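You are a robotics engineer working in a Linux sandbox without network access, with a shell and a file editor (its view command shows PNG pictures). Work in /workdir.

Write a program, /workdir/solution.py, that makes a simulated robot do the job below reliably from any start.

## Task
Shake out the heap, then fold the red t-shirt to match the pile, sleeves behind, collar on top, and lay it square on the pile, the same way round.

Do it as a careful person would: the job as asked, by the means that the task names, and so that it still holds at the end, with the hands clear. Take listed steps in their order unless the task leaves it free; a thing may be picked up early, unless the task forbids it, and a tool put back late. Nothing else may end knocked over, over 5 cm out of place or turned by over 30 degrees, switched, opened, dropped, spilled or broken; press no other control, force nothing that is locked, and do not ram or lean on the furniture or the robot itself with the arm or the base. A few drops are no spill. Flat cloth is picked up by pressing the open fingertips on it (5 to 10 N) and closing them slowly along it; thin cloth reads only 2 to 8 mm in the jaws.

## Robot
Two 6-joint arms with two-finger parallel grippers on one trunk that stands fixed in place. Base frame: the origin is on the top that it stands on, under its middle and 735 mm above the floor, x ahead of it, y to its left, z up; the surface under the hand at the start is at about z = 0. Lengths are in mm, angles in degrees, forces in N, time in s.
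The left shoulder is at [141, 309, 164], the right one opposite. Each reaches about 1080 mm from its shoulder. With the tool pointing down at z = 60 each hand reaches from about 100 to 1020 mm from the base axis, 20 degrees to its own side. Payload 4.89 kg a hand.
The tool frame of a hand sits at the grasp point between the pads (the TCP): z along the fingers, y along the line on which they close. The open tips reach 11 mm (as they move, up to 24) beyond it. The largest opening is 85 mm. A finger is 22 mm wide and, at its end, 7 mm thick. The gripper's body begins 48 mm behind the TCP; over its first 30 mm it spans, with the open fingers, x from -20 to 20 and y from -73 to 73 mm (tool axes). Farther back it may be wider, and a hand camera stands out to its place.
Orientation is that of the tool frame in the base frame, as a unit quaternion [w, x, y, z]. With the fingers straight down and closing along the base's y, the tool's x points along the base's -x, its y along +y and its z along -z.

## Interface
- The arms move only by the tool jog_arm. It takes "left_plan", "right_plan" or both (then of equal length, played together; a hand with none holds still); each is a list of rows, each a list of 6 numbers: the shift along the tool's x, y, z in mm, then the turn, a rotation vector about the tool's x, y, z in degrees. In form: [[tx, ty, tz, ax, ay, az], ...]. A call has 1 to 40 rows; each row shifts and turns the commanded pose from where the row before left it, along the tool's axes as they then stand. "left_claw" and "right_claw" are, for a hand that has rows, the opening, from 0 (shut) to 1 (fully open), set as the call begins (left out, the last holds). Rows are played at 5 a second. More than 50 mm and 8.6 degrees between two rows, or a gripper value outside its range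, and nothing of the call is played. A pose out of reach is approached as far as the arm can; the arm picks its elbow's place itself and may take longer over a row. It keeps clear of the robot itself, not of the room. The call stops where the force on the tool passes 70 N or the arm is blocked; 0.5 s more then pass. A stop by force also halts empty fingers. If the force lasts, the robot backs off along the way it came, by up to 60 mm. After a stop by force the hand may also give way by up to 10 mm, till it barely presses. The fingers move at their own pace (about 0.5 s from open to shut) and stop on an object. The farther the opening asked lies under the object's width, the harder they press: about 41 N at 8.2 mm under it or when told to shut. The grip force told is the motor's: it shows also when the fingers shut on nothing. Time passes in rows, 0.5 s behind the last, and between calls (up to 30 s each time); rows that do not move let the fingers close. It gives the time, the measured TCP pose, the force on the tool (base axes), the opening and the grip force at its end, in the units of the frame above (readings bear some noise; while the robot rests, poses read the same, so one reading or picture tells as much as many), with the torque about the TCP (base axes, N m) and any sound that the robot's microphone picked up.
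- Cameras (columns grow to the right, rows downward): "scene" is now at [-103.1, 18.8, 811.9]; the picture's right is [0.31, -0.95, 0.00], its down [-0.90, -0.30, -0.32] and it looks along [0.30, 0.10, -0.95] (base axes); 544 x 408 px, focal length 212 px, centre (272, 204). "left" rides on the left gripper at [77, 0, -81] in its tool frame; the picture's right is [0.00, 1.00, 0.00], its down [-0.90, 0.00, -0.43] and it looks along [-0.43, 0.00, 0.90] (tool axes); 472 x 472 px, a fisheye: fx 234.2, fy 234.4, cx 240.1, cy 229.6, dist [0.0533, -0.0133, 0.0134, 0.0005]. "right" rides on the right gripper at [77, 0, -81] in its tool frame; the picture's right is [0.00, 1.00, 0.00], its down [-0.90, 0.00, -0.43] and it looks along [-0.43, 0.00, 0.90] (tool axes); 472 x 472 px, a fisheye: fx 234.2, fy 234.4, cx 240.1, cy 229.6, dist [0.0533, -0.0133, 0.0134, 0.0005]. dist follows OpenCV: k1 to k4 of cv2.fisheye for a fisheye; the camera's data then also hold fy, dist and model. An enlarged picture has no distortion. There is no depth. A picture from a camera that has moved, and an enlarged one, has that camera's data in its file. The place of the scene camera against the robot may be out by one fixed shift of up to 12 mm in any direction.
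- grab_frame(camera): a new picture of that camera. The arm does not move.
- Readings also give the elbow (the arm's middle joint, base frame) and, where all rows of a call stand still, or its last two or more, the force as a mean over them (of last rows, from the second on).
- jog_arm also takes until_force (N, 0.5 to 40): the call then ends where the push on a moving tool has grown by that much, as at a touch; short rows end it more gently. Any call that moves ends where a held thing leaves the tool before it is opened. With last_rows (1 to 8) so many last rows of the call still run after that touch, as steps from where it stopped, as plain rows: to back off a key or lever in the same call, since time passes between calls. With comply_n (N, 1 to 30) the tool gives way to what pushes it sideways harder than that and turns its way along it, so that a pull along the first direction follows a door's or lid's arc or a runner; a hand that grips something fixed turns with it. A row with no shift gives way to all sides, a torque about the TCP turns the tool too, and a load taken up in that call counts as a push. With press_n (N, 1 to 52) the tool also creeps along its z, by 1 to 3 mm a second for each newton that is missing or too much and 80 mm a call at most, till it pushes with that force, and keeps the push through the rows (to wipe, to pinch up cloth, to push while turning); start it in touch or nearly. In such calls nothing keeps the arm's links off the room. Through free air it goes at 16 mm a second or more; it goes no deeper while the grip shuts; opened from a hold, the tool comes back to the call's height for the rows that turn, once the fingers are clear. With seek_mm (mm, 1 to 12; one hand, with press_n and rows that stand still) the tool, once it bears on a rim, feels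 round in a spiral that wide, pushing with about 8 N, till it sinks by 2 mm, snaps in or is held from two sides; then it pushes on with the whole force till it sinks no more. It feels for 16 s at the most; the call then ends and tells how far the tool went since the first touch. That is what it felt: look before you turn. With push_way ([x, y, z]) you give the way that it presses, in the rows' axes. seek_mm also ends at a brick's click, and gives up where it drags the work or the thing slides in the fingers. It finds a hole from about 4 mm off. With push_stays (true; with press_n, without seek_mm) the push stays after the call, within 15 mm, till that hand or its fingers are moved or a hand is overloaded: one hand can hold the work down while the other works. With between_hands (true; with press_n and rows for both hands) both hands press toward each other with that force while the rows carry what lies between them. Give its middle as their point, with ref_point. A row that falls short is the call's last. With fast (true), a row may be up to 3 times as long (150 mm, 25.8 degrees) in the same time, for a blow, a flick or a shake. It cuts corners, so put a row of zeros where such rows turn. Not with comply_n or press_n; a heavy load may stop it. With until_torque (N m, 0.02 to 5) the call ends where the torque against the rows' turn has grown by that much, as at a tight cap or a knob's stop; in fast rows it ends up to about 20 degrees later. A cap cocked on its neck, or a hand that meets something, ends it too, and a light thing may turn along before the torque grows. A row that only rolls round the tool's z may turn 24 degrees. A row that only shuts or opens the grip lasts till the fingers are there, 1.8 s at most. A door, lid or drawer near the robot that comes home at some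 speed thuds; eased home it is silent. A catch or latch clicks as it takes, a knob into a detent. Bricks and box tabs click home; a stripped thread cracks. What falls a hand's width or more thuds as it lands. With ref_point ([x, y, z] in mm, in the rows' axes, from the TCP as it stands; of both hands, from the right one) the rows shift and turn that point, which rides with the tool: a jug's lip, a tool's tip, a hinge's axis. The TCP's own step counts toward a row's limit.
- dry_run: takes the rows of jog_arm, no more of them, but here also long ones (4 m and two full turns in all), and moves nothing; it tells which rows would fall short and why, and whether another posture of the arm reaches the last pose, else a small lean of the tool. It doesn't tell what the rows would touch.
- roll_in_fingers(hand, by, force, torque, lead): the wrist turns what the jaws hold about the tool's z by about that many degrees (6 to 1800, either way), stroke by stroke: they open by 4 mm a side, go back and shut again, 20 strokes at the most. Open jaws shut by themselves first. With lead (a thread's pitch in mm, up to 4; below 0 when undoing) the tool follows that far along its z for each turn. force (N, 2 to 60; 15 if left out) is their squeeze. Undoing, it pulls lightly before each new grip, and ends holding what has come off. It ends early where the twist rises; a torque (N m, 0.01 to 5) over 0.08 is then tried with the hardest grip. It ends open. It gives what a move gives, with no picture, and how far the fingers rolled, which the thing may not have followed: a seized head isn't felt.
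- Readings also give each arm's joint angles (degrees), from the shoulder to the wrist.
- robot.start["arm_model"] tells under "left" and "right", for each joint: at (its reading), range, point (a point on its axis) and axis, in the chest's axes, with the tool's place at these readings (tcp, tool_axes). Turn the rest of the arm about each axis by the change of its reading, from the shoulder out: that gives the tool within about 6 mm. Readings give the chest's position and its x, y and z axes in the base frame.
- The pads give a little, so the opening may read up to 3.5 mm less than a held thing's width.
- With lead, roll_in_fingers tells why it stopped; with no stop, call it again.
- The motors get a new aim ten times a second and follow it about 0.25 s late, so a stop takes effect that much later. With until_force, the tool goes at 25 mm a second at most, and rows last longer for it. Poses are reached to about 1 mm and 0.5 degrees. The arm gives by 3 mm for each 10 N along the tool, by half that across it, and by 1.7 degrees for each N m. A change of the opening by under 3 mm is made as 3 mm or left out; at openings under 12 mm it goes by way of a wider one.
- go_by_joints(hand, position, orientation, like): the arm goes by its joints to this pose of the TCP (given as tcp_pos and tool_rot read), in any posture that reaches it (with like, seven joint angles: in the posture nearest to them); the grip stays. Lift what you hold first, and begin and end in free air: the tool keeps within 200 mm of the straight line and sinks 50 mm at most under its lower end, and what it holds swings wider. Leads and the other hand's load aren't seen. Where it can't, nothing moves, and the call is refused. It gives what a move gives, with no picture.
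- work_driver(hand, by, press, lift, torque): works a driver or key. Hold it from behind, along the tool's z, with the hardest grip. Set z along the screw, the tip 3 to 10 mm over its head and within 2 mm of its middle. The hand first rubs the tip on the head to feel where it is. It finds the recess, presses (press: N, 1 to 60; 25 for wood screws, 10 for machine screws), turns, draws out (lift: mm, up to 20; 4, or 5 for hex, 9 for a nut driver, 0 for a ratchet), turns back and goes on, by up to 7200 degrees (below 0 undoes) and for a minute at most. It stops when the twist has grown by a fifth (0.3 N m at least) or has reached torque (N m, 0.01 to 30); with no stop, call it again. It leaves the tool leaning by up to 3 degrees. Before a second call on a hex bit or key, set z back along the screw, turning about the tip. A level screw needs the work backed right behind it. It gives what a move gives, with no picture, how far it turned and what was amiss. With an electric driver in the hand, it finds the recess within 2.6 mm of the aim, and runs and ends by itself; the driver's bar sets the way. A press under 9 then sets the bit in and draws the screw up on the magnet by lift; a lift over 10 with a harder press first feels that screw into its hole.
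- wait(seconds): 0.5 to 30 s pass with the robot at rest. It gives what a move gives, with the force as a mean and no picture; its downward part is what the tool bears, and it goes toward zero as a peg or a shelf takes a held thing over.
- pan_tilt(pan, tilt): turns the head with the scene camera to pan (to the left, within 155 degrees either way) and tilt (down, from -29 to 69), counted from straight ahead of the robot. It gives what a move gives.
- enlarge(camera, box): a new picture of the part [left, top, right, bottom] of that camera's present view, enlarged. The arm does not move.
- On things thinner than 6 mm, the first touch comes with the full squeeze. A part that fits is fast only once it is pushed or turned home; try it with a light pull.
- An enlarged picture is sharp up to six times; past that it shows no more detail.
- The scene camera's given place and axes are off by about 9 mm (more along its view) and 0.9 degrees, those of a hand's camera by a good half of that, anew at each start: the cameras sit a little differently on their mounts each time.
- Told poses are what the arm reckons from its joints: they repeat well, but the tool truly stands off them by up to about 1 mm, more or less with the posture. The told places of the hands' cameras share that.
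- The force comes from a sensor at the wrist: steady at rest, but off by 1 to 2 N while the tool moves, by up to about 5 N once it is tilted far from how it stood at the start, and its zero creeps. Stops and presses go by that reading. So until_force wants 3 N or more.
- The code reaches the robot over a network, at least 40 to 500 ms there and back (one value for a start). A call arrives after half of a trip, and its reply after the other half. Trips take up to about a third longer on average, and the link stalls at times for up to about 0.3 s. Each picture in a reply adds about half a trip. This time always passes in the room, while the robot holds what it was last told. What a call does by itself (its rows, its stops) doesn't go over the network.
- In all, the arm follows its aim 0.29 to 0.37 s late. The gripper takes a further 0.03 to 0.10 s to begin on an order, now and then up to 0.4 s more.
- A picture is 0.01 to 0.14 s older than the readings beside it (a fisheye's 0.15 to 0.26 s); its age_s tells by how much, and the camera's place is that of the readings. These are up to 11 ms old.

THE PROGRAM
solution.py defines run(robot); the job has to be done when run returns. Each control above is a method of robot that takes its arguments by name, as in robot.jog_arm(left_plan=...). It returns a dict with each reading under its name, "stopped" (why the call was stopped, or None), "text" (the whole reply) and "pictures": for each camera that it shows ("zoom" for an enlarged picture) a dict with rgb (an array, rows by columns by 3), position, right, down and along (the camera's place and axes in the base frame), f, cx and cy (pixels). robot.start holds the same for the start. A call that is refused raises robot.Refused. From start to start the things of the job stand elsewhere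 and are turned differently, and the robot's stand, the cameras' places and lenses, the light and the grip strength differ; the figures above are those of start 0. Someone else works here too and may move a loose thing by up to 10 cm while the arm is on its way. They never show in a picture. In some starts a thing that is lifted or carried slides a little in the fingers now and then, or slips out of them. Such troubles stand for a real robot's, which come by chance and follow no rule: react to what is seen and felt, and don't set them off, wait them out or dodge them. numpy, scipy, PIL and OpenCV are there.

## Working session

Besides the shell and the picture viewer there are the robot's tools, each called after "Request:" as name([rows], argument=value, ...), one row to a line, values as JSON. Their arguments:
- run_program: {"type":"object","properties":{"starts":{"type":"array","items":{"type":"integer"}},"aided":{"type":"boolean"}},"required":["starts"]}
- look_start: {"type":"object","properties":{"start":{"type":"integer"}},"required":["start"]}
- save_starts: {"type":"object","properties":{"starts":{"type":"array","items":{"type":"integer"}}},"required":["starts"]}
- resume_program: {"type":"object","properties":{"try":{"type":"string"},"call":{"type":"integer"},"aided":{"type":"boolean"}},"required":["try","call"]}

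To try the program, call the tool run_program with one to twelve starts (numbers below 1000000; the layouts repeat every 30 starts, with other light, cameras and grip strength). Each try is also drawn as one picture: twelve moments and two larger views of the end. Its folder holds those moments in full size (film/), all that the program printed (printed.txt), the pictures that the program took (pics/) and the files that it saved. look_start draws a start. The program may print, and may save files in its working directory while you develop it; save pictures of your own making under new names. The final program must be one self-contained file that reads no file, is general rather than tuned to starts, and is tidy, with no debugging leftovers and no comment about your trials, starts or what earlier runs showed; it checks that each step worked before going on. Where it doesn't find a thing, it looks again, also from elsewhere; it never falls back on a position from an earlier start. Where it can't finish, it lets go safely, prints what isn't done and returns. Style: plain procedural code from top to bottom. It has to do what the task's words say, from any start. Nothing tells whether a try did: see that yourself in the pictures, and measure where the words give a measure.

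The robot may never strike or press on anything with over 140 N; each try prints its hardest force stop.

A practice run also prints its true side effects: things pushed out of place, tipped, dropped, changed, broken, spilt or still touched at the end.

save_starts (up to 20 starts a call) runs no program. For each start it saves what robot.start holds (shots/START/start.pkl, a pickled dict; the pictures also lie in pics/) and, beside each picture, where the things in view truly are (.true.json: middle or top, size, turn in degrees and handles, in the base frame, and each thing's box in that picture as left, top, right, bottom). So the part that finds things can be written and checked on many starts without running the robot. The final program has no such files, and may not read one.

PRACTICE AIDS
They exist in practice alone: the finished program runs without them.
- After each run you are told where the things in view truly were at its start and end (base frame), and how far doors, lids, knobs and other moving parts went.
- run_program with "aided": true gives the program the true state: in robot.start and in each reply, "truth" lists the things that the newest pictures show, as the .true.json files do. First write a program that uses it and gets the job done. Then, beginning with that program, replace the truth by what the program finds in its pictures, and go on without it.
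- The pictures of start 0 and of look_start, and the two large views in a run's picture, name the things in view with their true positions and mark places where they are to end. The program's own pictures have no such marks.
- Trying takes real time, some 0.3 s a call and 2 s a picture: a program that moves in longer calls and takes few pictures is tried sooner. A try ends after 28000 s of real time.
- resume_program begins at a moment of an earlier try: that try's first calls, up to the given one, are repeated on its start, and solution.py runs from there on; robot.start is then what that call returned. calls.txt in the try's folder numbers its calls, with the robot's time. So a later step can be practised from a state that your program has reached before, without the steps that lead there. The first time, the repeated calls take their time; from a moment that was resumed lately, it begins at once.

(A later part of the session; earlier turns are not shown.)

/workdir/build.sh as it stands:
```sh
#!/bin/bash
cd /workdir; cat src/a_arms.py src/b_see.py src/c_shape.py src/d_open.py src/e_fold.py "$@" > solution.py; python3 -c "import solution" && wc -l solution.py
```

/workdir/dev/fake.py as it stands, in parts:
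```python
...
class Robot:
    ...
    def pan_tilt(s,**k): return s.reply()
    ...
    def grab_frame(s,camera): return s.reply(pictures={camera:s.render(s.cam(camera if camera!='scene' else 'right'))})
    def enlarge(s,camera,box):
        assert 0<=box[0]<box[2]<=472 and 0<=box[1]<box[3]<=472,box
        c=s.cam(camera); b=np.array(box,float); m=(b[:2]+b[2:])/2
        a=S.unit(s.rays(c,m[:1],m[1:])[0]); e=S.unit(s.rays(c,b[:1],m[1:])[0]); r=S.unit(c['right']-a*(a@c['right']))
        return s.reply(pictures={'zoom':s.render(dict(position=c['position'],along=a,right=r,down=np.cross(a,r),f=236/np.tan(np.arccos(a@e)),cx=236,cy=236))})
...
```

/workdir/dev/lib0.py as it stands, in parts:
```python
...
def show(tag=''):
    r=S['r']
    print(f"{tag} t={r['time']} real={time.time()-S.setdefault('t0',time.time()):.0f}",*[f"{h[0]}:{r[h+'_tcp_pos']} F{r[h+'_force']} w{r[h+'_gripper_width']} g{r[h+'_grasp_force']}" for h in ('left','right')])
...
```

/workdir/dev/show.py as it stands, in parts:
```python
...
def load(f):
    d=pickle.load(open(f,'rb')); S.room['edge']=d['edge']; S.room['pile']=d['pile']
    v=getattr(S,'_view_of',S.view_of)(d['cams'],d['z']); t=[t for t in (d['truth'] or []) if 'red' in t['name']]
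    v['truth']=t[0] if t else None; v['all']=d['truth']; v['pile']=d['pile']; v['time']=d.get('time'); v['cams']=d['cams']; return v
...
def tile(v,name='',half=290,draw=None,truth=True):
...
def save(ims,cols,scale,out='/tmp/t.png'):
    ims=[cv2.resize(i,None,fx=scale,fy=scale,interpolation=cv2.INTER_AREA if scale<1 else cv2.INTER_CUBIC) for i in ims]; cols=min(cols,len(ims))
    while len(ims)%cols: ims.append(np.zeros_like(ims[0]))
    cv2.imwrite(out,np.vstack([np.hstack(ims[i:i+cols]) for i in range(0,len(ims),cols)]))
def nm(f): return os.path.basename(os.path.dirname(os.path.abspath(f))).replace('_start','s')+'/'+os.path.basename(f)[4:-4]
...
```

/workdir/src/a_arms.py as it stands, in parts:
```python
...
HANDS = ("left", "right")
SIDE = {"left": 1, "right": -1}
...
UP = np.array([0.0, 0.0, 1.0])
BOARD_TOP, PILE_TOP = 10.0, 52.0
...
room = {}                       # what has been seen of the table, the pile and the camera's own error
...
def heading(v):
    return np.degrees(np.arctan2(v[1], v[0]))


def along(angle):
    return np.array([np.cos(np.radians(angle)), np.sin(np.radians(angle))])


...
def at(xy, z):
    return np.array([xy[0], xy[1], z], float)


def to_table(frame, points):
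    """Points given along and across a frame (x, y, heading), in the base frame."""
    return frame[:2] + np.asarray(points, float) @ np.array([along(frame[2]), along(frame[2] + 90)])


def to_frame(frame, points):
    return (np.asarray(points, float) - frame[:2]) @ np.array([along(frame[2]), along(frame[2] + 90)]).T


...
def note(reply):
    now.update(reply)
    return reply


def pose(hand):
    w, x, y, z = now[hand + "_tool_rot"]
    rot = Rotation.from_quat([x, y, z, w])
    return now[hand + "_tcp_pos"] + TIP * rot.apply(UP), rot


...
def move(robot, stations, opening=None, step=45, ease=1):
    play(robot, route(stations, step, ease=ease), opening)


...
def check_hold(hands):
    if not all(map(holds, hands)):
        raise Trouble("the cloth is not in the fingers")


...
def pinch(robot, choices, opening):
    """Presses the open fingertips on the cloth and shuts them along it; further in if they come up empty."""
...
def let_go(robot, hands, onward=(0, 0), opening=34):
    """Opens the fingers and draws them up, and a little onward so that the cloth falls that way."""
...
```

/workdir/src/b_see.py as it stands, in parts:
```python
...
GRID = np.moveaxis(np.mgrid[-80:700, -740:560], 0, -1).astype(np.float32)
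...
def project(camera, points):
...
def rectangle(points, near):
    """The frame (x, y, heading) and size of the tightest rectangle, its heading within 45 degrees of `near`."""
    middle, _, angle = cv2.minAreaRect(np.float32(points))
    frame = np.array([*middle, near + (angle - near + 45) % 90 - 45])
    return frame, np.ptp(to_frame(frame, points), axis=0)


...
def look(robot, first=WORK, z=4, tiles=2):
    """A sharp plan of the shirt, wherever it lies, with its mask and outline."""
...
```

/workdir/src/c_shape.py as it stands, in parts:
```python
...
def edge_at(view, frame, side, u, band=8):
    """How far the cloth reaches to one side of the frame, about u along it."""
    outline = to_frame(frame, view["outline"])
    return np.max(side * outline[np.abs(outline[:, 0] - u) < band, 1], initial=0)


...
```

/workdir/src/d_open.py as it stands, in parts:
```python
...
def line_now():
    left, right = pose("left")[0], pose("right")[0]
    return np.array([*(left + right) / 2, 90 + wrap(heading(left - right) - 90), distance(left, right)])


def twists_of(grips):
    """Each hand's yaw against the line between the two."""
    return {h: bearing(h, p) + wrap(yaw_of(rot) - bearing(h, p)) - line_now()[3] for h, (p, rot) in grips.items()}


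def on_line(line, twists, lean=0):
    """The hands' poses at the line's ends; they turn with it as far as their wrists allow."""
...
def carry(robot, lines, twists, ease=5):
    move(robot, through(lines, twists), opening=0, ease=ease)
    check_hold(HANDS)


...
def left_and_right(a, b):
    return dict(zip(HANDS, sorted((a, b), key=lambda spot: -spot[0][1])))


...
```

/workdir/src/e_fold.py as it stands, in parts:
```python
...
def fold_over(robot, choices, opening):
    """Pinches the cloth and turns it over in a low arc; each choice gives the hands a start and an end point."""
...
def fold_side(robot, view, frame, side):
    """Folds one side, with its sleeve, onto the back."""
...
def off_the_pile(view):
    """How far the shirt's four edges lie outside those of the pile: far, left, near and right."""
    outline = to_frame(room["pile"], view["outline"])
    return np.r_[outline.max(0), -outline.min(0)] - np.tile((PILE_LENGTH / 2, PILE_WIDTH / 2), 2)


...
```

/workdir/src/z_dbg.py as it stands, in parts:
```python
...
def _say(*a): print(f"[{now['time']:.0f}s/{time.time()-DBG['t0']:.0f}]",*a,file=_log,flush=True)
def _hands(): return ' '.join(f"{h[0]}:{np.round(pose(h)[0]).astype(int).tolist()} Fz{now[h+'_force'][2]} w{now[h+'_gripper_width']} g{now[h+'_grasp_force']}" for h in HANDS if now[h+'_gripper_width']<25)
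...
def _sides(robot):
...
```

View /tmp/t.png

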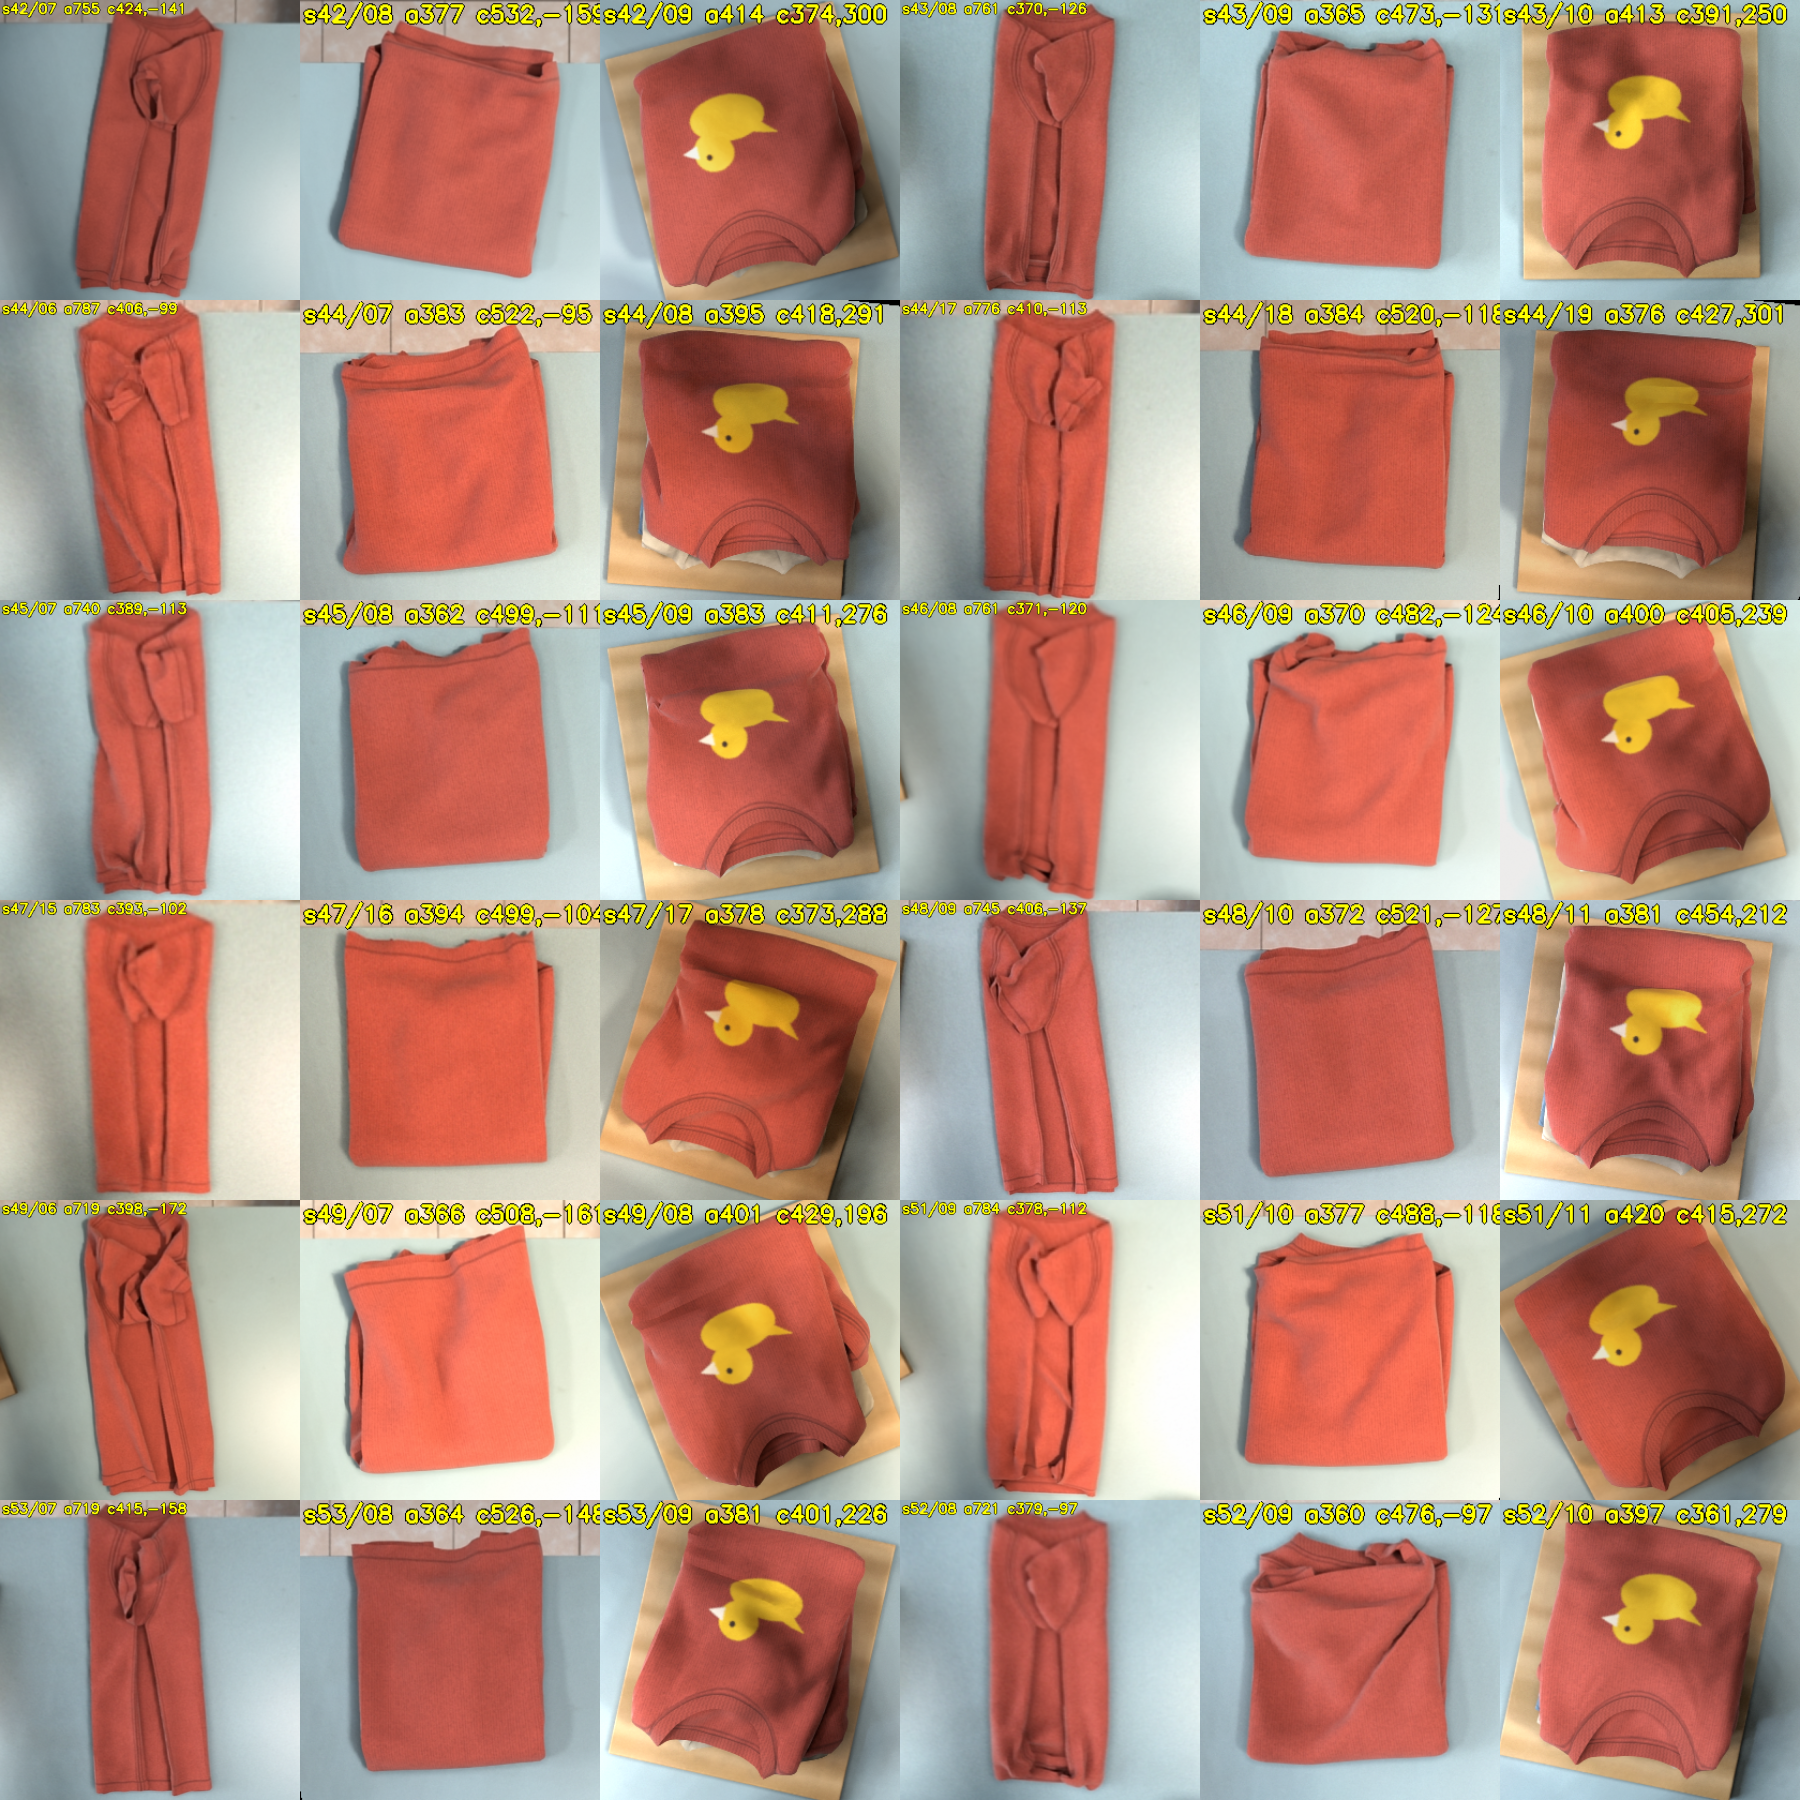

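```bash
cd /workdir; head -6 runs/023_start53/log.txt; grep -nE ' (18[5-8]|22[6-9])\.[0-9] s' runs/023_start53/calls.txt; cat > src/z_exp.py <<'E'

# ---- experiments
def snap(robot,name):
    pic,=note(robot.grab_frame(camera='scene'))['pictures'].values()
    c=project(pic,line_now()[:3]-90*UP); c=np.clip(c,(60,60),(484,348))
    z,=note(robot.enlarge(camera='scene',box=[int(v) for v in (*(c-55),*(c+55))]))['pictures'].values()
    cv2.imwrite(name+'.png',z['rgb'][...,::-1])

def fold_hem(robot, view, frame):
    near, far = to_table(frame, [(u, (edge_at(view, frame, 1, u) - edge_at(view, frame, -1, u)) / 2) for u in (45, 340)])
    frame = np.r_[near, heading(far - near)]
    outline = to_frame(frame, view["outline"])
    ways = {}
    for h in HANDS:
        v = SIDE[h] * (edge_at(view, frame, SIDE[h], 0) - 24)
        u = outline[np.abs(outline[:, 1] - v) < 5, 0].min(initial=0) + 17
        start, end = to_table(frame, [(u, v), (outline[:, 0].max() - HEM_SHORT, v)])
        ways[h] = (at(start, 0), at(end, 30))
    fold_over(robot, [ways], 36)
    return frame[2]

def lift_by_fold(robot, view, toward_collar, z):
    frame, (length, _) = rectangle(view["outline"], toward_collar)
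    spots = [(at(to_table(frame, (length / 2 - INSET, side * (edge_at(view, frame, side, length / 2 - 55) - 22))), z), -along(frame[2])) for side in (1, -1)]
    twists = twists_of(pinch(robot, [left_and_right(*spots)], OPEN))
    *start, _, line, span = line_now()
    rising = [(*(start - on * along(frame[2])), z + up, line, span) for on, up in ((60, 110), (120, length + 25))]
    carry(robot, rising, twists, ease=3)
    _say('  lifted',round(length),_hands()); snap(robot,'hang1')
    return length, twists

def lay_on_pile(robot, length, twists):
    pile, free, (x, y, _, line, span) = room["pile"], length - INSET - OPEN / 2, line_now()
    high = PILE_TOP + free + 35
    def over(u, z):
        return np.array([*to_table(pile, (u, 0)), z, pile[2] + 90, span])
    end = length / 2 - free
    carry(robot, [(x, y, high, line, span), over(length / 2 + 8, high)], twists); snap(robot,'hang2')
    laying = ((length / 2 + 5, free, 0), (end + 0.6 * free, 0.6 * free, -15), (end + 45, 70, -35), (end, 20, -40))
    move(robot, [on_line(over(u, PILE_TOP + z), twists, lean) for u, z, lean in laying], step=30, ease=3)
    check_hold(HANDS); snap(robot,'hang3')
    let_go(robot, HANDS, -along(pile[2]), opening=32)

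def stack(robot, toward_collar):
    view = look(robot, z=14, tiles=1); _say('size',np.round(rectangle(view['outline'],toward_collar)[1]))
    lay_on_pile(robot, *lift_by_fold(robot, view, toward_collar, 4))
    view = look(robot, room["pile"][:2], z=PILE_TOP + 14); off_the_pile(view)

HEM_SHORT,INSET,OPEN=52,36,38
STAGE='sides'
def run(robot):
    note(robot.start)
    room.update({'edge':EDGE,'camera error':np.array(CAMERR),'pile':np.array(PILE),'board':np.all(np.abs(to_frame(np.array(BOARD),GRID))<(140,125),-1)})
    robot.pan_tilt(pan=-5,tilt=50)
    frame=np.array(FRAME)
    if STAGE=='flat':
        view=look(robot)
        for side in (1,-1): view=fold_side(robot,view,frame,side)
    elif STAGE=='sides': view=look(robot,tiles=1)
    stack(robot, frame[2] if STAGE=='hem' else fold_hem(robot,view,frame))
    _sides(robot)
E
```

```text
[0s/0] redo False
[3s/6] edge 625.0
[17s/34] camerr [-6.7 -5.9  9.2]
[23s/45] edge 623.0
[28s/54] pile [402.9 221.4 -11.6] [([401.0, 221.0, 41.0], -11.0)]
[32s/69] view 1 area 300 front False open 0.21 top 111.0
93:93 187.1 s jog_arm
94:94 187.5 s grab_frame
95:95 188.0 s enlarge
96:96 188.5 s enlarge
97:97 188.9 s enlarge
114:114 228.1 s jog_arm
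115:115 228.4 s grab_frame
116:116 229.0 s enlarge
117:117 229.6 s dry_run
```

```bash
cd /workdir; cat > src/z_53.py <<'E'
EDGE,CAMERR,PILE,BOARD,FRAME=623,(-6.7,-5.9,9.2),(402.8,221.9,-11.2),(403,226,-12),(201.4,-170.3,0.8)
E
./build.sh src/z_dbg.py src/z_exp.py src/z_53.py; cat > /tmp/fk4.py <<'E'
import sys,os,glob
sys.path.insert(0,'/workdir'); sys.path.insert(0,'/workdir/dev')
os.chdir('/tmp/fk')
import numpy as np,cv2
import fake, solution as S, show
D='/workdir/runs/'
def tv(f):
    v=show.load(D+f+'.pkl'); return np.float32(v['plan']),np.uint8(v['mask'])
sc=[tv(f'023_start53/view0{k}') for k in (5,6,7,8,9)]
S.snap=lambda *a:print([(np.round(S.pose(h)[0]),np.round(S.pose(h)[1].apply(S.UP),2)) for h in S.HANDS])
rb=fake.Robot(23,sc); rb.i={'flat':0,'sides':2,'hem':3}[S.STAGE]; S.room.clear(); S.run(rb)
E
rm -f /tmp/fk/log.txt; python3 /tmp/fk4.py; cat /tmp/fk/log.txt; rm -f log.txt
```

```text
1171 solution.py
[(array([470., -86., 249.]), array([-0., -0., -1.])), (array([ 477., -211.,  249.]), array([-0.01,  0.17, -0.98]))]
[(array([531., 261., 252.]), array([-0., -0., -1.])), (array([506., 137., 252.]), array([ 0.03,  0.17, -0.98]))]
[(array([361., 294.,  72.]), array([ 0.12,  0.09, -0.99])), (array([337., 171.,  72.]), array([ 0.66,  0.01, -0.75]))]
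   !! left scene 4 [339. 296. 112.] [ 289.  235. -112. -101.]
[2s/1] view 1 area 738 front False open None top None
[2s/1]   fold_over [[204, -91, 0], [206, -220, 0]]
[8s/1]   pressed [(4, 8), (4, 8)]
[9s/1]   pinched l:[204, -90, 5] Fz8 w4 g0 r:[206, -219, 5] Fz8 w4 g0
[13s/1]   release l:[580, -70, 30] Fz0.0 w4 g0 r:[587, -198, 30] Fz-0.0 w4 g0
[18s/1] view 2 area 358 front False open None top None
[18s/1] size [220. 176.]
[24s/1]   pressed [(7, 8), (6, 8)]
[26s/1]   pinched l:[590, -80, 7] Fz8 w4 g0 r:[596, -205, 7] Fz8 w4 g0
[28s/1]   lifted 220 l:[470, -86, 249] Fz-0.0 w4 g0 r:[477, -211, 249] Fz0.0 w4 g0
[35s/2]   release l:[361, 294, 72] Fz-0.0 w4 g0 r:[337, 171, 72] Fz0.0 w4 g0
[40s/2] view 3 area 296 front True open None top None
[40s/2] off pile [-24.  -3.  -2.  -8.]
```

Request:
resume_program(try="023_start53", call=114, aided=true)

```text
start 53: the program ran to its end; ended at 289 s after 37 calls; force stops 0; side effects: none; picture: runs/024_start53/film.png
truly, at the start (base frame, mm): red t-shirt middle [117.0, 111.0, 32.0], its own corners (two of the hem, then the upper outer ends) [[196.0, 115.0, 1.0], [124.0, 106.0, 1.0], [68.0, 209.0, 1.0], [172.0, 34.0, 1.0]], the middle of its top edge [33.0, 133.0, 5.0], 21% lying open; folded cream t-shirt middle [401.0, 221.0, 41.0], turned 79.0 degrees; folded blue t-shirt middle [404.0, 233.0, 20.0], turned 76.0 degrees; linen board middle [403.0, 226.0, 5.0], turned 78.0 degrees
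truly, at the end (base frame, mm): red t-shirt middle [475.0, 155.0, 41.0], its own corners (two of the hem, then the upper outer ends) [[360.0, 185.0, 84.0], [372.0, 289.0, 90.0], [522.0, 109.0, 23.0], [554.0, 119.0, 26.0]], the middle of its top edge [594.0, 27.0, 2.0], 39% lying open; folded cream t-shirt middle [401.0, 221.0, 41.0], turned 79.0 degrees
```

```bash
cd /workdir; cat > dev/ex.py <<'E'
import sys,glob,os; sys.path.insert(0,'/workdir/dev')
import show,cv2,numpy as np
ims=[]
for d in sys.argv[1:]:
    for f in sorted(glob.glob(d+'/view*.pkl')):
        v=show.load(f); r=230 if v['mask'].sum()>55000 else 150
        ims.append(cv2.resize(show.tile(v,show.nm(f),r,truth=False),(400,400),interpolation=cv2.INTER_CUBIC))
    for f in sorted(glob.glob(d+'/hang*.png')): ims.append(cv2.resize(cv2.imread(f),(400,400)))
    if os.path.exists(d+'/side.png'): ims.append(cv2.resize(cv2.imread(d+'/side.png')[::-1,::-1][60:400,66:406],(400,400)))
show.save(ims,4,1)
E
python3 dev/ex.py runs/024_start53; cat runs/024_start53/log.txt
```

```text
[231s/985] view 1 area 720 front False open 0.48 top 43.0
[231s/985]   fold_over [[213, -99, 0], [215, -226, 0]]
[239s/1020]   pressed [(4, 7.3), (4, 7.5)]
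[241s/1040]   pinched l:[214, -99, 6] Fz10.6 w3.6 g33.4 r:[216, -223, 6] Fz8.1 w4.4 g41.0
[245s/1070]   release l:[582, -76, 25] Fz-1.8 w3.2 g31.7 r:[590, -205, 26] Fz-0.9 w4.0 g41.3
[251s/1090] view 2 area 357 front False open 0.25 top 41.0
[251s/1090] size [217. 177.]
[259s/1121]   pressed [(6, 7.1), (7, 7.4)]
[262s/1164]   pinched l:[583, -78, 8] Fz7.3 w4.8 g40.7 r:[589, -208, 9] Fz8.4 w4.4 g41.1
[264s/1197]   lifted 217 l:[463, -83, 243] Fz-0.4 w4.8 g40.8 r:[469, -213, 243] Fz-1.6 w4.4 g41.0
[274s/1290]   release l:[364, 297, 72] Fz0.3 w4.8 g41.2 r:[338, 169, 72] Fz-0.8 w4.0 g40.5
[280s/1326] view 3 area 487 front False open 0.39 top 99.0
[280s/1326] off pile [119.  -4. -32.  89.]
```

View /tmp/t.png

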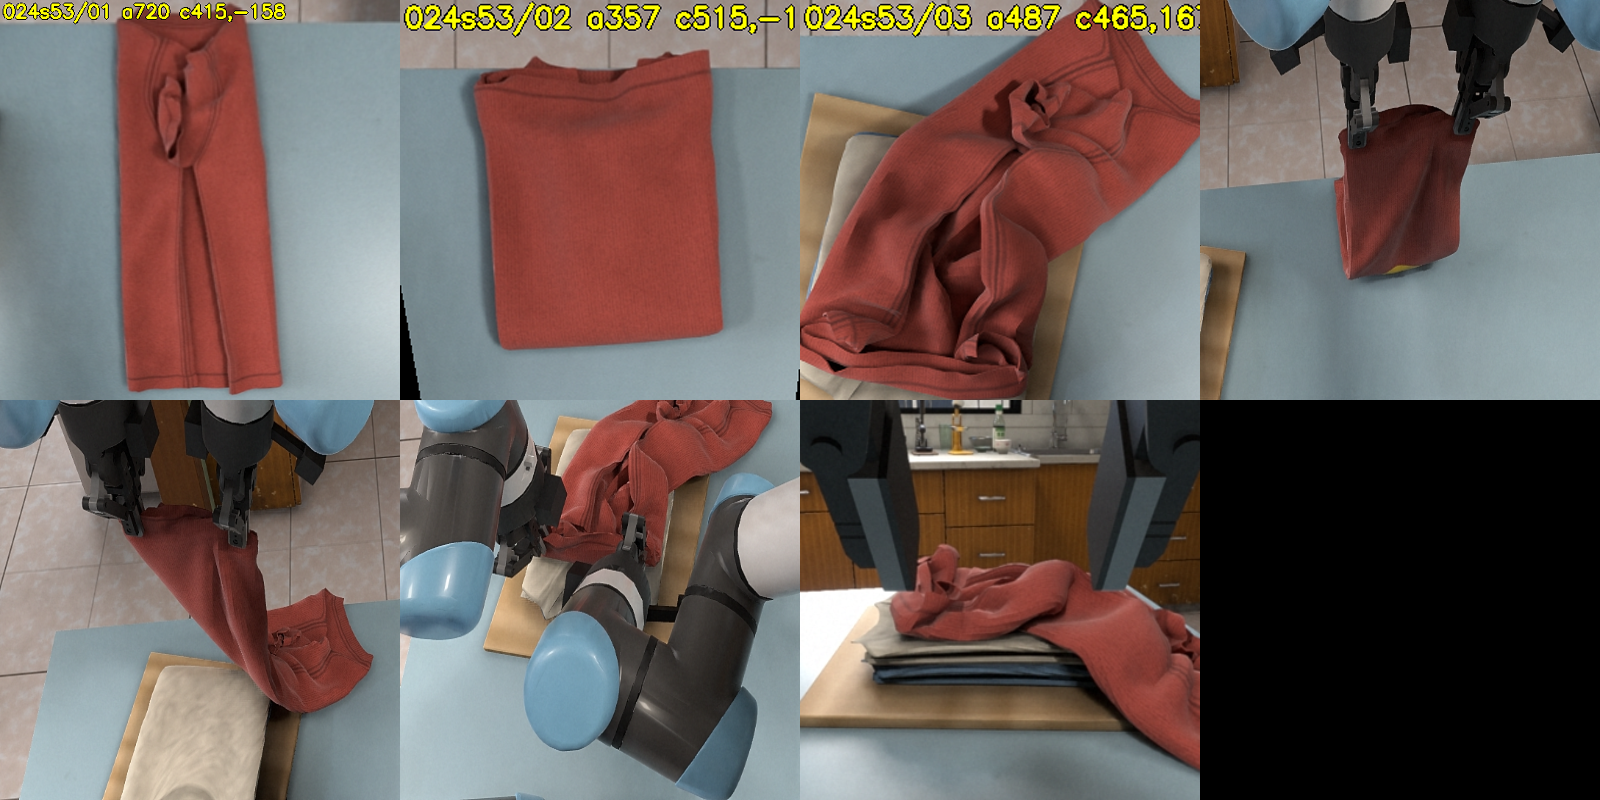

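```bash
cd /workdir; python3 - <<'E'
s=open('src/z_exp.py').read()
i=s.index('def lift_by_fold'); j=s.index('def stack')
s=s[:i]+'''def _fing(): return ' '.join(str(np.round(pose(h)[1].apply(UP),2)) for h in HANDS)
def lift_by_fold(robot, view, toward_collar, z):
    frame, (length, _) = rectangle(view["outline"], toward_collar)
    outline = to_frame(frame, view["outline"])
    fold = outline[outline[:, 0] < 40 - length / 2]
    spots = []
    for side in (1, -1):
        v = (fold[:, 1].max() + fold[:, 1].min()) / 2 + side * (np.ptp(fold[:, 1]) / 2 - SIDE_IN)
        u = fold[np.abs(fold[:, 1] - v) < 5, 0].min(initial=40 - length / 2) + INSET
        spots.append((at(to_table(frame, (u, v)), z), along(frame[2])))
    twists = twists_of(pinch(robot, [left_and_right(*spots)], OPEN)); _say(_fing())
    *start, _, line, span = line_now()
    rising = [(*(start + on * along(frame[2])), z + up, line, span + TAUT) for on, up in ((70, 110), (130, length + 35))]
    carry(robot, rising, twists, ease=3)
    _say('  lifted',round(length),_hands(),_fing()); snap(robot,'hang1')
    return length, twists

def lay_on_pile(robot, length, twists):
    pile, high, (x, y, _, line, span) = room["pile"], PILE_TOP + length + 25, line_now()
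    def over(u, z):
        return np.array([*to_table(pile, (END + u, 0)), z, pile[2] + 90, span])
    carry(robot, [(x, y, high, line, span), over(LAYING[0][0] - 5, high)], twists); snap(robot,'hang2'); _say(_fing())
    move(robot, [on_line(over(u, PILE_TOP + z), twists, lean) for u, z, lean in LAYING], step=30, ease=3)
    check_hold(HANDS); snap(robot,'hang3'); _say(_fing())
    let_go(robot, HANDS, along(pile[2]), opening=36)

'''+s[j:]
s=s.replace("HEM_SHORT,INSET,OPEN=52,36,38","""HEM_SHORT,INSET,OPEN,SIDE_IN,TAUT,END=52,15,46,24,0,80
LAYING=((-225,205,0),(-160,135,15),(-75,70,30),(-30,35,30),(0,20,30))""")
open('src/z_exp.py','w').write(s)
E
./build.sh src/z_dbg.py src/z_exp.py src/z_53.py; python3 /tmp/fk4.py; rm -f log.txt
```

```text
1176 solution.py
[(array([552., -80., 259.]), array([-0., -0., -1.])), (array([ 560., -201.,  259.]), array([-0.01,  0.17, -0.98]))]
[(array([268., 311., 297.]), array([-0.51,  0.27, -0.82])), (array([244., 192., 297.]), array([ 0.03,  0.17, -0.98]))]
[(array([493., 266.,  72.]), array([-0.49,  0.1 , -0.87])), (array([469., 147.,  72.]), array([-0.46,  0.24, -0.85]))]
```

Request:
resume_program(try="023_start53", call=114, aided=true)

```text
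start 53: the program ran to its end; ended at 298 s after 37 calls; force stops 0; side effects: none; picture: runs/025_start53/film.png
truly, at the start (base frame, mm): red t-shirt middle [117.0, 111.0, 32.0], its own corners (two of the hem, then the upper outer ends) [[196.0, 115.0, 1.0], [124.0, 106.0, 1.0], [68.0, 209.0, 1.0], [172.0, 34.0, 1.0]], the middle of its top edge [33.0, 133.0, 5.0], 21% lying open; folded cream t-shirt middle [401.0, 221.0, 41.0], turned 79.0 degrees; folded blue t-shirt middle [404.0, 233.0, 20.0], turned 76.0 degrees; linen board middle [403.0, 226.0, 5.0], turned 78.0 degrees
truly, at the end (base frame, mm): red t-shirt middle [406.0, 221.0, 68.0], its own corners (two of the hem, then the upper outer ends) [[305.0, 176.0, 58.0], [337.0, 291.0, 57.0], [392.0, 218.0, 70.0], [376.0, 249.0, 61.0]], the middle of its top edge [286.0, 247.0, 49.0], 27% lying open; folded cream t-shirt middle [401.0, 221.0, 41.0], turned 79.0 degrees
```

```bash
cd /workdir; d=$(ls -d runs/* | tail -1); python3 dev/ex.py $d; cat $d/log.txt; python3 dev/ev.py $d
```

```text
[230s/14] view 1 area 721 front False open 0.48 top 43.0
[230s/14]   fold_over [[213, -99, 0], [215, -226, 0]]
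[239s/38]   pressed [(4, 7.7), (4, 6.9)]
[245s/97]   pinched l:[214, -98, 6] Fz9.0 w7.6 g4.9 r:[216, -224, 6] Fz8.0 w6.8 g9.7
[249s/129]   release l:[582, -76, 24] Fz-1.3 w3.2 g33.3 r:[589, -205, 25] Fz0.0 w5.6 g4.8
[255s/152] view 2 area 355 front False open 0.25 top 42.0
[255s/152] size [217. 176.]
[263s/176]   pressed [(6, 6.8), (6, 6.4)]
[270s/237]   pinched l:[417, -92, 9] Fz8.2 w6.8 g21.1 r:[428, -213, 9] Fz8.4 w6.8 g35.4
[270s/237] [-0. -0. -1.] [ 0.    0.09 -1.  ]
[272s/260]   lifted 217 l:[546, -85, 253] Fz-0.5 w6.8 g20.0 r:[559, -205, 252] Fz-0.7 w6.8 g34.4 [ 0.01  0.   -1.  ] [-0.02  0.17 -0.98]
[278s/301] [-0.51  0.26 -0.82] [ 0.04  0.17 -0.99]
[283s/345] [-0.49  0.1  -0.87] [-0.46  0.25 -0.85]
[283s/345]   release l:[493, 265, 71] Fz-0.9 w6.4 g20.1 r:[468, 148, 71] Fz-0.1 w6.4 g32.9
[289s/371] view 3 area 384 front True open 0.27 top 92.0
[289s/371] off pile [-8.  4. 12. 11.]
025_start53 off [-6  5 10  9] size [232 203] turn -1 stick [ 2 11 18] fill 0.81 neck [-110    5] 49 top 92.0 hem [[-77, -61], [-70, 58]] tsize None
```

View /tmp/t.png

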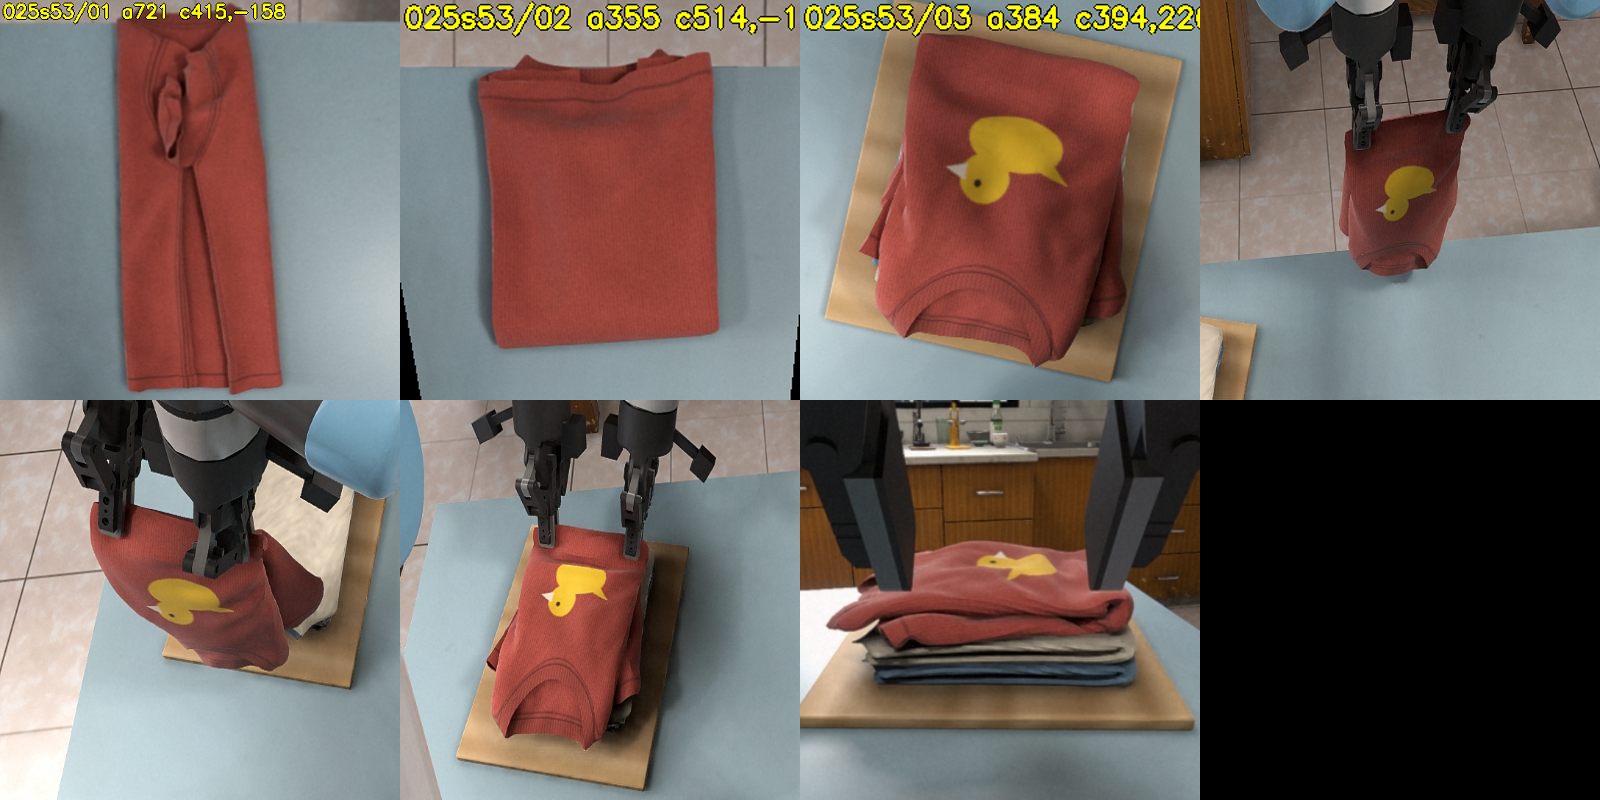

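```bash
cd /workdir; cat > dev/folds.py <<'E'
import sys,glob,re,os; sys.path.insert(0,'/workdir/dev')
import show,numpy as np
S=show.S
for d in sys.argv[1:]:
    L=open(d+('/log.txt' if os.path.exists(d+'/log.txt') else '/printed.txt')).read().splitlines(); last=None
    for l in L:
        m=re.search(r'view (\d+)',l)
        if m: last=int(m.group(1))
        m=re.search(r'flat \[(.*)\]',l)
        if m: fr=np.array(m.group(1).split(),float); k0=last
        if 'fold_hem' in l and os.path.exists(f'{d}/view{last+2:02d}.pkl'):
            f,s,h,p=[show.load(f'{d}/view{k:02d}.pkl') for k in (k0,last,last+1,last+2)]
            e=lambda v,fr,us:' '.join('%3.0f/%3.0f'%(S.edge_at(v,fr,1,u),S.edge_at(v,fr,-1,u)) for u in us)
            pf,sz=S.rectangle(p['outline'],p['pile'][2])
            print(d[5:].replace('_start','s'),'flat',e(f,fr,(28,320)),'len %.0f'%np.ptp(S.to_frame(fr,f['outline'])[:,0]),'| strip',e(s,fr,(40,130,220,300,370)),'| pile w',[round(S.edge_at(p,pf,1,u)+S.edge_at(p,pf,-1,u)) for u in (95,40,0,-40,-70)],'fill %.2f'%(p['mask'].sum()/sz.prod()),'open',f['truth']['lies_open'])
E
python3 dev/folds.py runs/019_start{18,20,27} runs/021_start* runs/023_start*
```

```text
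019s18 flat 163/165 199/208 len 432 | strip  95/ 80 104/ 85 109/ 87 110/ 89 113/ 92 | pile w [205, 207, 201, 196, 199] fill 0.89 open 0.9
019s20 flat 159/160 193/200 len 425 | strip  90/ 80  96/ 90 103/ 90 107/ 87 112/ 87 | pile w [190, 199, 198, 200, 199] fill 0.91 open 0.87
019s27 flat 151/143 180/182 len 444 | strip  88/ 90  91/ 94  94/ 93  99/ 89  99/ 87 | pile w [170, 195, 193, 191, 188] fill 0.90 open 0.85
021s30 flat 162/158 206/190 len 445 | strip  86/ 84  94/ 87  99/ 86 101/ 82 103/ 79 | pile w [188, 186, 193, 197, 197] fill 0.90 open 0.92
021s31 flat 160/161 189/232 len 447 | strip  90/ 87  96/ 86  99/ 83  99/ 81  98/ 84 | pile w [181, 181, 190, 196, 198] fill 0.87 open 0.94
021s32 flat 161/160 230/235 len 447 | strip  97/ 84  98/ 85  99/ 85  97/ 80  93/ 81 | pile w [181, 185, 194, 198, 199] fill 0.86 open 0.98
021s33 flat 156/155 174/205 len 441 | strip  91/ 81 101/ 84 106/ 82 110/ 79 108/ 81 | pile w [192, 191, 199, 204, 201] fill 0.89 open 0.89
021s34 flat 160/153 227/217 len 441 | strip  99/ 75 104/ 75 107/ 74 106/ 70 102/ 68 | pile w [191, 183, 182, 198, 179] fill 0.84 open 0.92
021s36 flat 155/156 202/183 len 433 | strip  85/ 79  91/ 86  91/ 89  94/ 88  89/ 86 | pile w [183, 183, 188, 197, 184] fill 0.87 open 0.9
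021s37 flat 162/160 235/217 len 443 | strip  89/ 83  93/ 83 100/ 81 100/ 75  98/ 74 | pile w [181, 182, 192, 194, 195] fill 0.90 open 0.96
021s39 flat 161/162 175/226 len 443 | strip  88/ 84  96/ 89 103/ 85 105/ 82 105/ 86 | pile w [188, 189, 196, 199, 199] fill 0.91 open 0.91
021s40 flat 163/157 190/199 len 445 | strip  86/ 78  91/ 85  96/ 85  96/ 83  96/ 82 | pile w [178, 176, 180, 186, 183] fill 0.90 open 0.91
021s41 flat 159/156 208/190 len 444 | strip  90/ 80  96/ 84 102/ 81 104/ 75 105/ 73 | pile w [184, 182, 187, 191, 188] fill 0.89 open 0.92
023s42 flat 156/154 252/221 len 433 | strip  91/ 83  96/ 86  98/ 85  96/ 81  95/ 78 | pile w [178, 194, 203, 203, 192] fill 0.86 open 0.95
023s43 flat 159/162 250/188 len 446 | strip  87/ 83  89/ 89  89/ 90  87/ 90  86/ 93 | pile w [182, 185, 194, 198, 186] fill 0.87 open 0.96
023s44 flat 165/148 184/192 len 446 | strip  91/ 85 100/ 87 107/ 81 105/ 79 109/ 78 | pile w [195, 195, 195, 202, 196] fill 0.89 open 0.83
023s44 flat 160/159 243/178 len 444 | strip  90/ 82  98/ 84 101/ 84 100/ 82 100/ 80 | pile w [191, 186, 188, 190, 187] fill 0.91 open 0.92
023s45 flat 160/150 244/182 len 432 | strip  93/ 81  93/ 84  87/ 80  99/ 76 101/ 70 | pile w [174, 179, 190, 195, 193] fill 0.88 open 0.86
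023s46 flat 155/166 251/196 len 425 | strip  91/ 83  93/ 86  93/ 86  94/ 87  98/ 89 | pile w [178, 184, 192, 204, 207] fill 0.85 open 0.91
023s47 flat 163/162 199/203 len 443 | strip  87/ 86  93/ 85  98/ 84 103/ 85 104/ 91 | pile w [181, 174, 182, 191, 192] fill 0.88 open 0.95
023s48 flat 155/159 170/256 len 440 | strip  96/ 79 100/ 78 101/ 73 103/ 71 102/ 66 | pile w [176, 177, 186, 196, 185] fill 0.86 open 0.91
023s49 flat 168/159 209/187 len 434 | strip  88/ 85  96/ 80 101/ 71 100/ 61 102/ 55 | pile w [181, 193, 206, 197, 169] fill 0.83 open 0.86
023s50 flat 162/164 200/238 len 418 | strip  89/ 85  97/ 83  99/ 79 101/ 79 100/ 76 | pile w [182, 180, 185, 191, 190] fill 0.90 open 0.91
023s50 flat 151/154 205/250 len 438 | strip  96/ 81  98/ 82  98/ 81  99/ 82  93/ 83 | pile w [189, 188, 192, 193, 181] fill 0.89 open 0.92
023s51 flat 151/172 207/201 len 426 | strip  90/ 85  92/ 89  95/ 90  96/ 92  94/ 92 | pile w [187, 191, 199, 205, 197] fill 0.88 open 0.88
023s52 flat 162/163 246/209 len 422 | strip  91/ 82  94/ 86  92/ 85  93/ 87  91/ 86 | pile w [186, 183, 188, 192, 183] fill 0.89 open 0.92
023s53 flat 160/155 219/228 len 437 | strip  97/ 79 100/ 74  99/ 68 100/ 61 100/ 54 | pile w [167, 173, 185, 199, 198] fill 0.83 open 0.96
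```

```bash
cd /workdir; cat > dev/strip.py <<'E'
import sys,glob,re,os; sys.path.insert(0,'/workdir/dev')
import show,numpy as np,cv2
S=show.S; ims=[]
def inframe(v,fr,name,half=260):
    g=np.moveaxis(np.mgrid[470:-30:-1,half:-half:-1],0,-1); P=np.float32(S.to_table(fr,g)-S.ORIGIN)[...,::-1].copy()
    im=np.ascontiguousarray(np.uint8(np.clip(cv2.remap(np.float32(v['plan']),P,None,1),0,255))[...,::-1])
    for x in (-94,0,94): im[::4,half-x]=(0,255,0)
    if v['truth']:
        q=S.to_frame(fr,v['truth']['neck'][:2]); cv2.circle(im,(int(half-q[1]),int(470-q[0])),4,(255,255,255),2)
    cv2.putText(im,name,(3,20),0,0.7,(0,255,255),2); return im
if __name__=='__main__':
  for d in sys.argv[1:]:
    L=open(d+('/log.txt' if os.path.exists(d+'/log.txt') else '/printed.txt')).read().splitlines(); last=None
    for l in L:
        m=re.search(r'view (\d+)',l)
        if m: last=int(m.group(1))
        m=re.search(r'flat \[(.*)\]',l)
        if m: fr=np.array(m.group(1).split(),float); k0=last
        if 'fold_hem' in l:
            ims.append(np.hstack([inframe(show.load(f'{d}/view{k:02d}.pkl'),fr,f'{d[-2:]}/{k}',h) for k,h in ((k0,260),(k0+1,250),(last,130))])); break
  show.save(ims,2,0.7)
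E
python3 dev/strip.py runs/023_start{53,49,48,45,43,51} runs/021_start{34,41}
```

```text
(no output)
```

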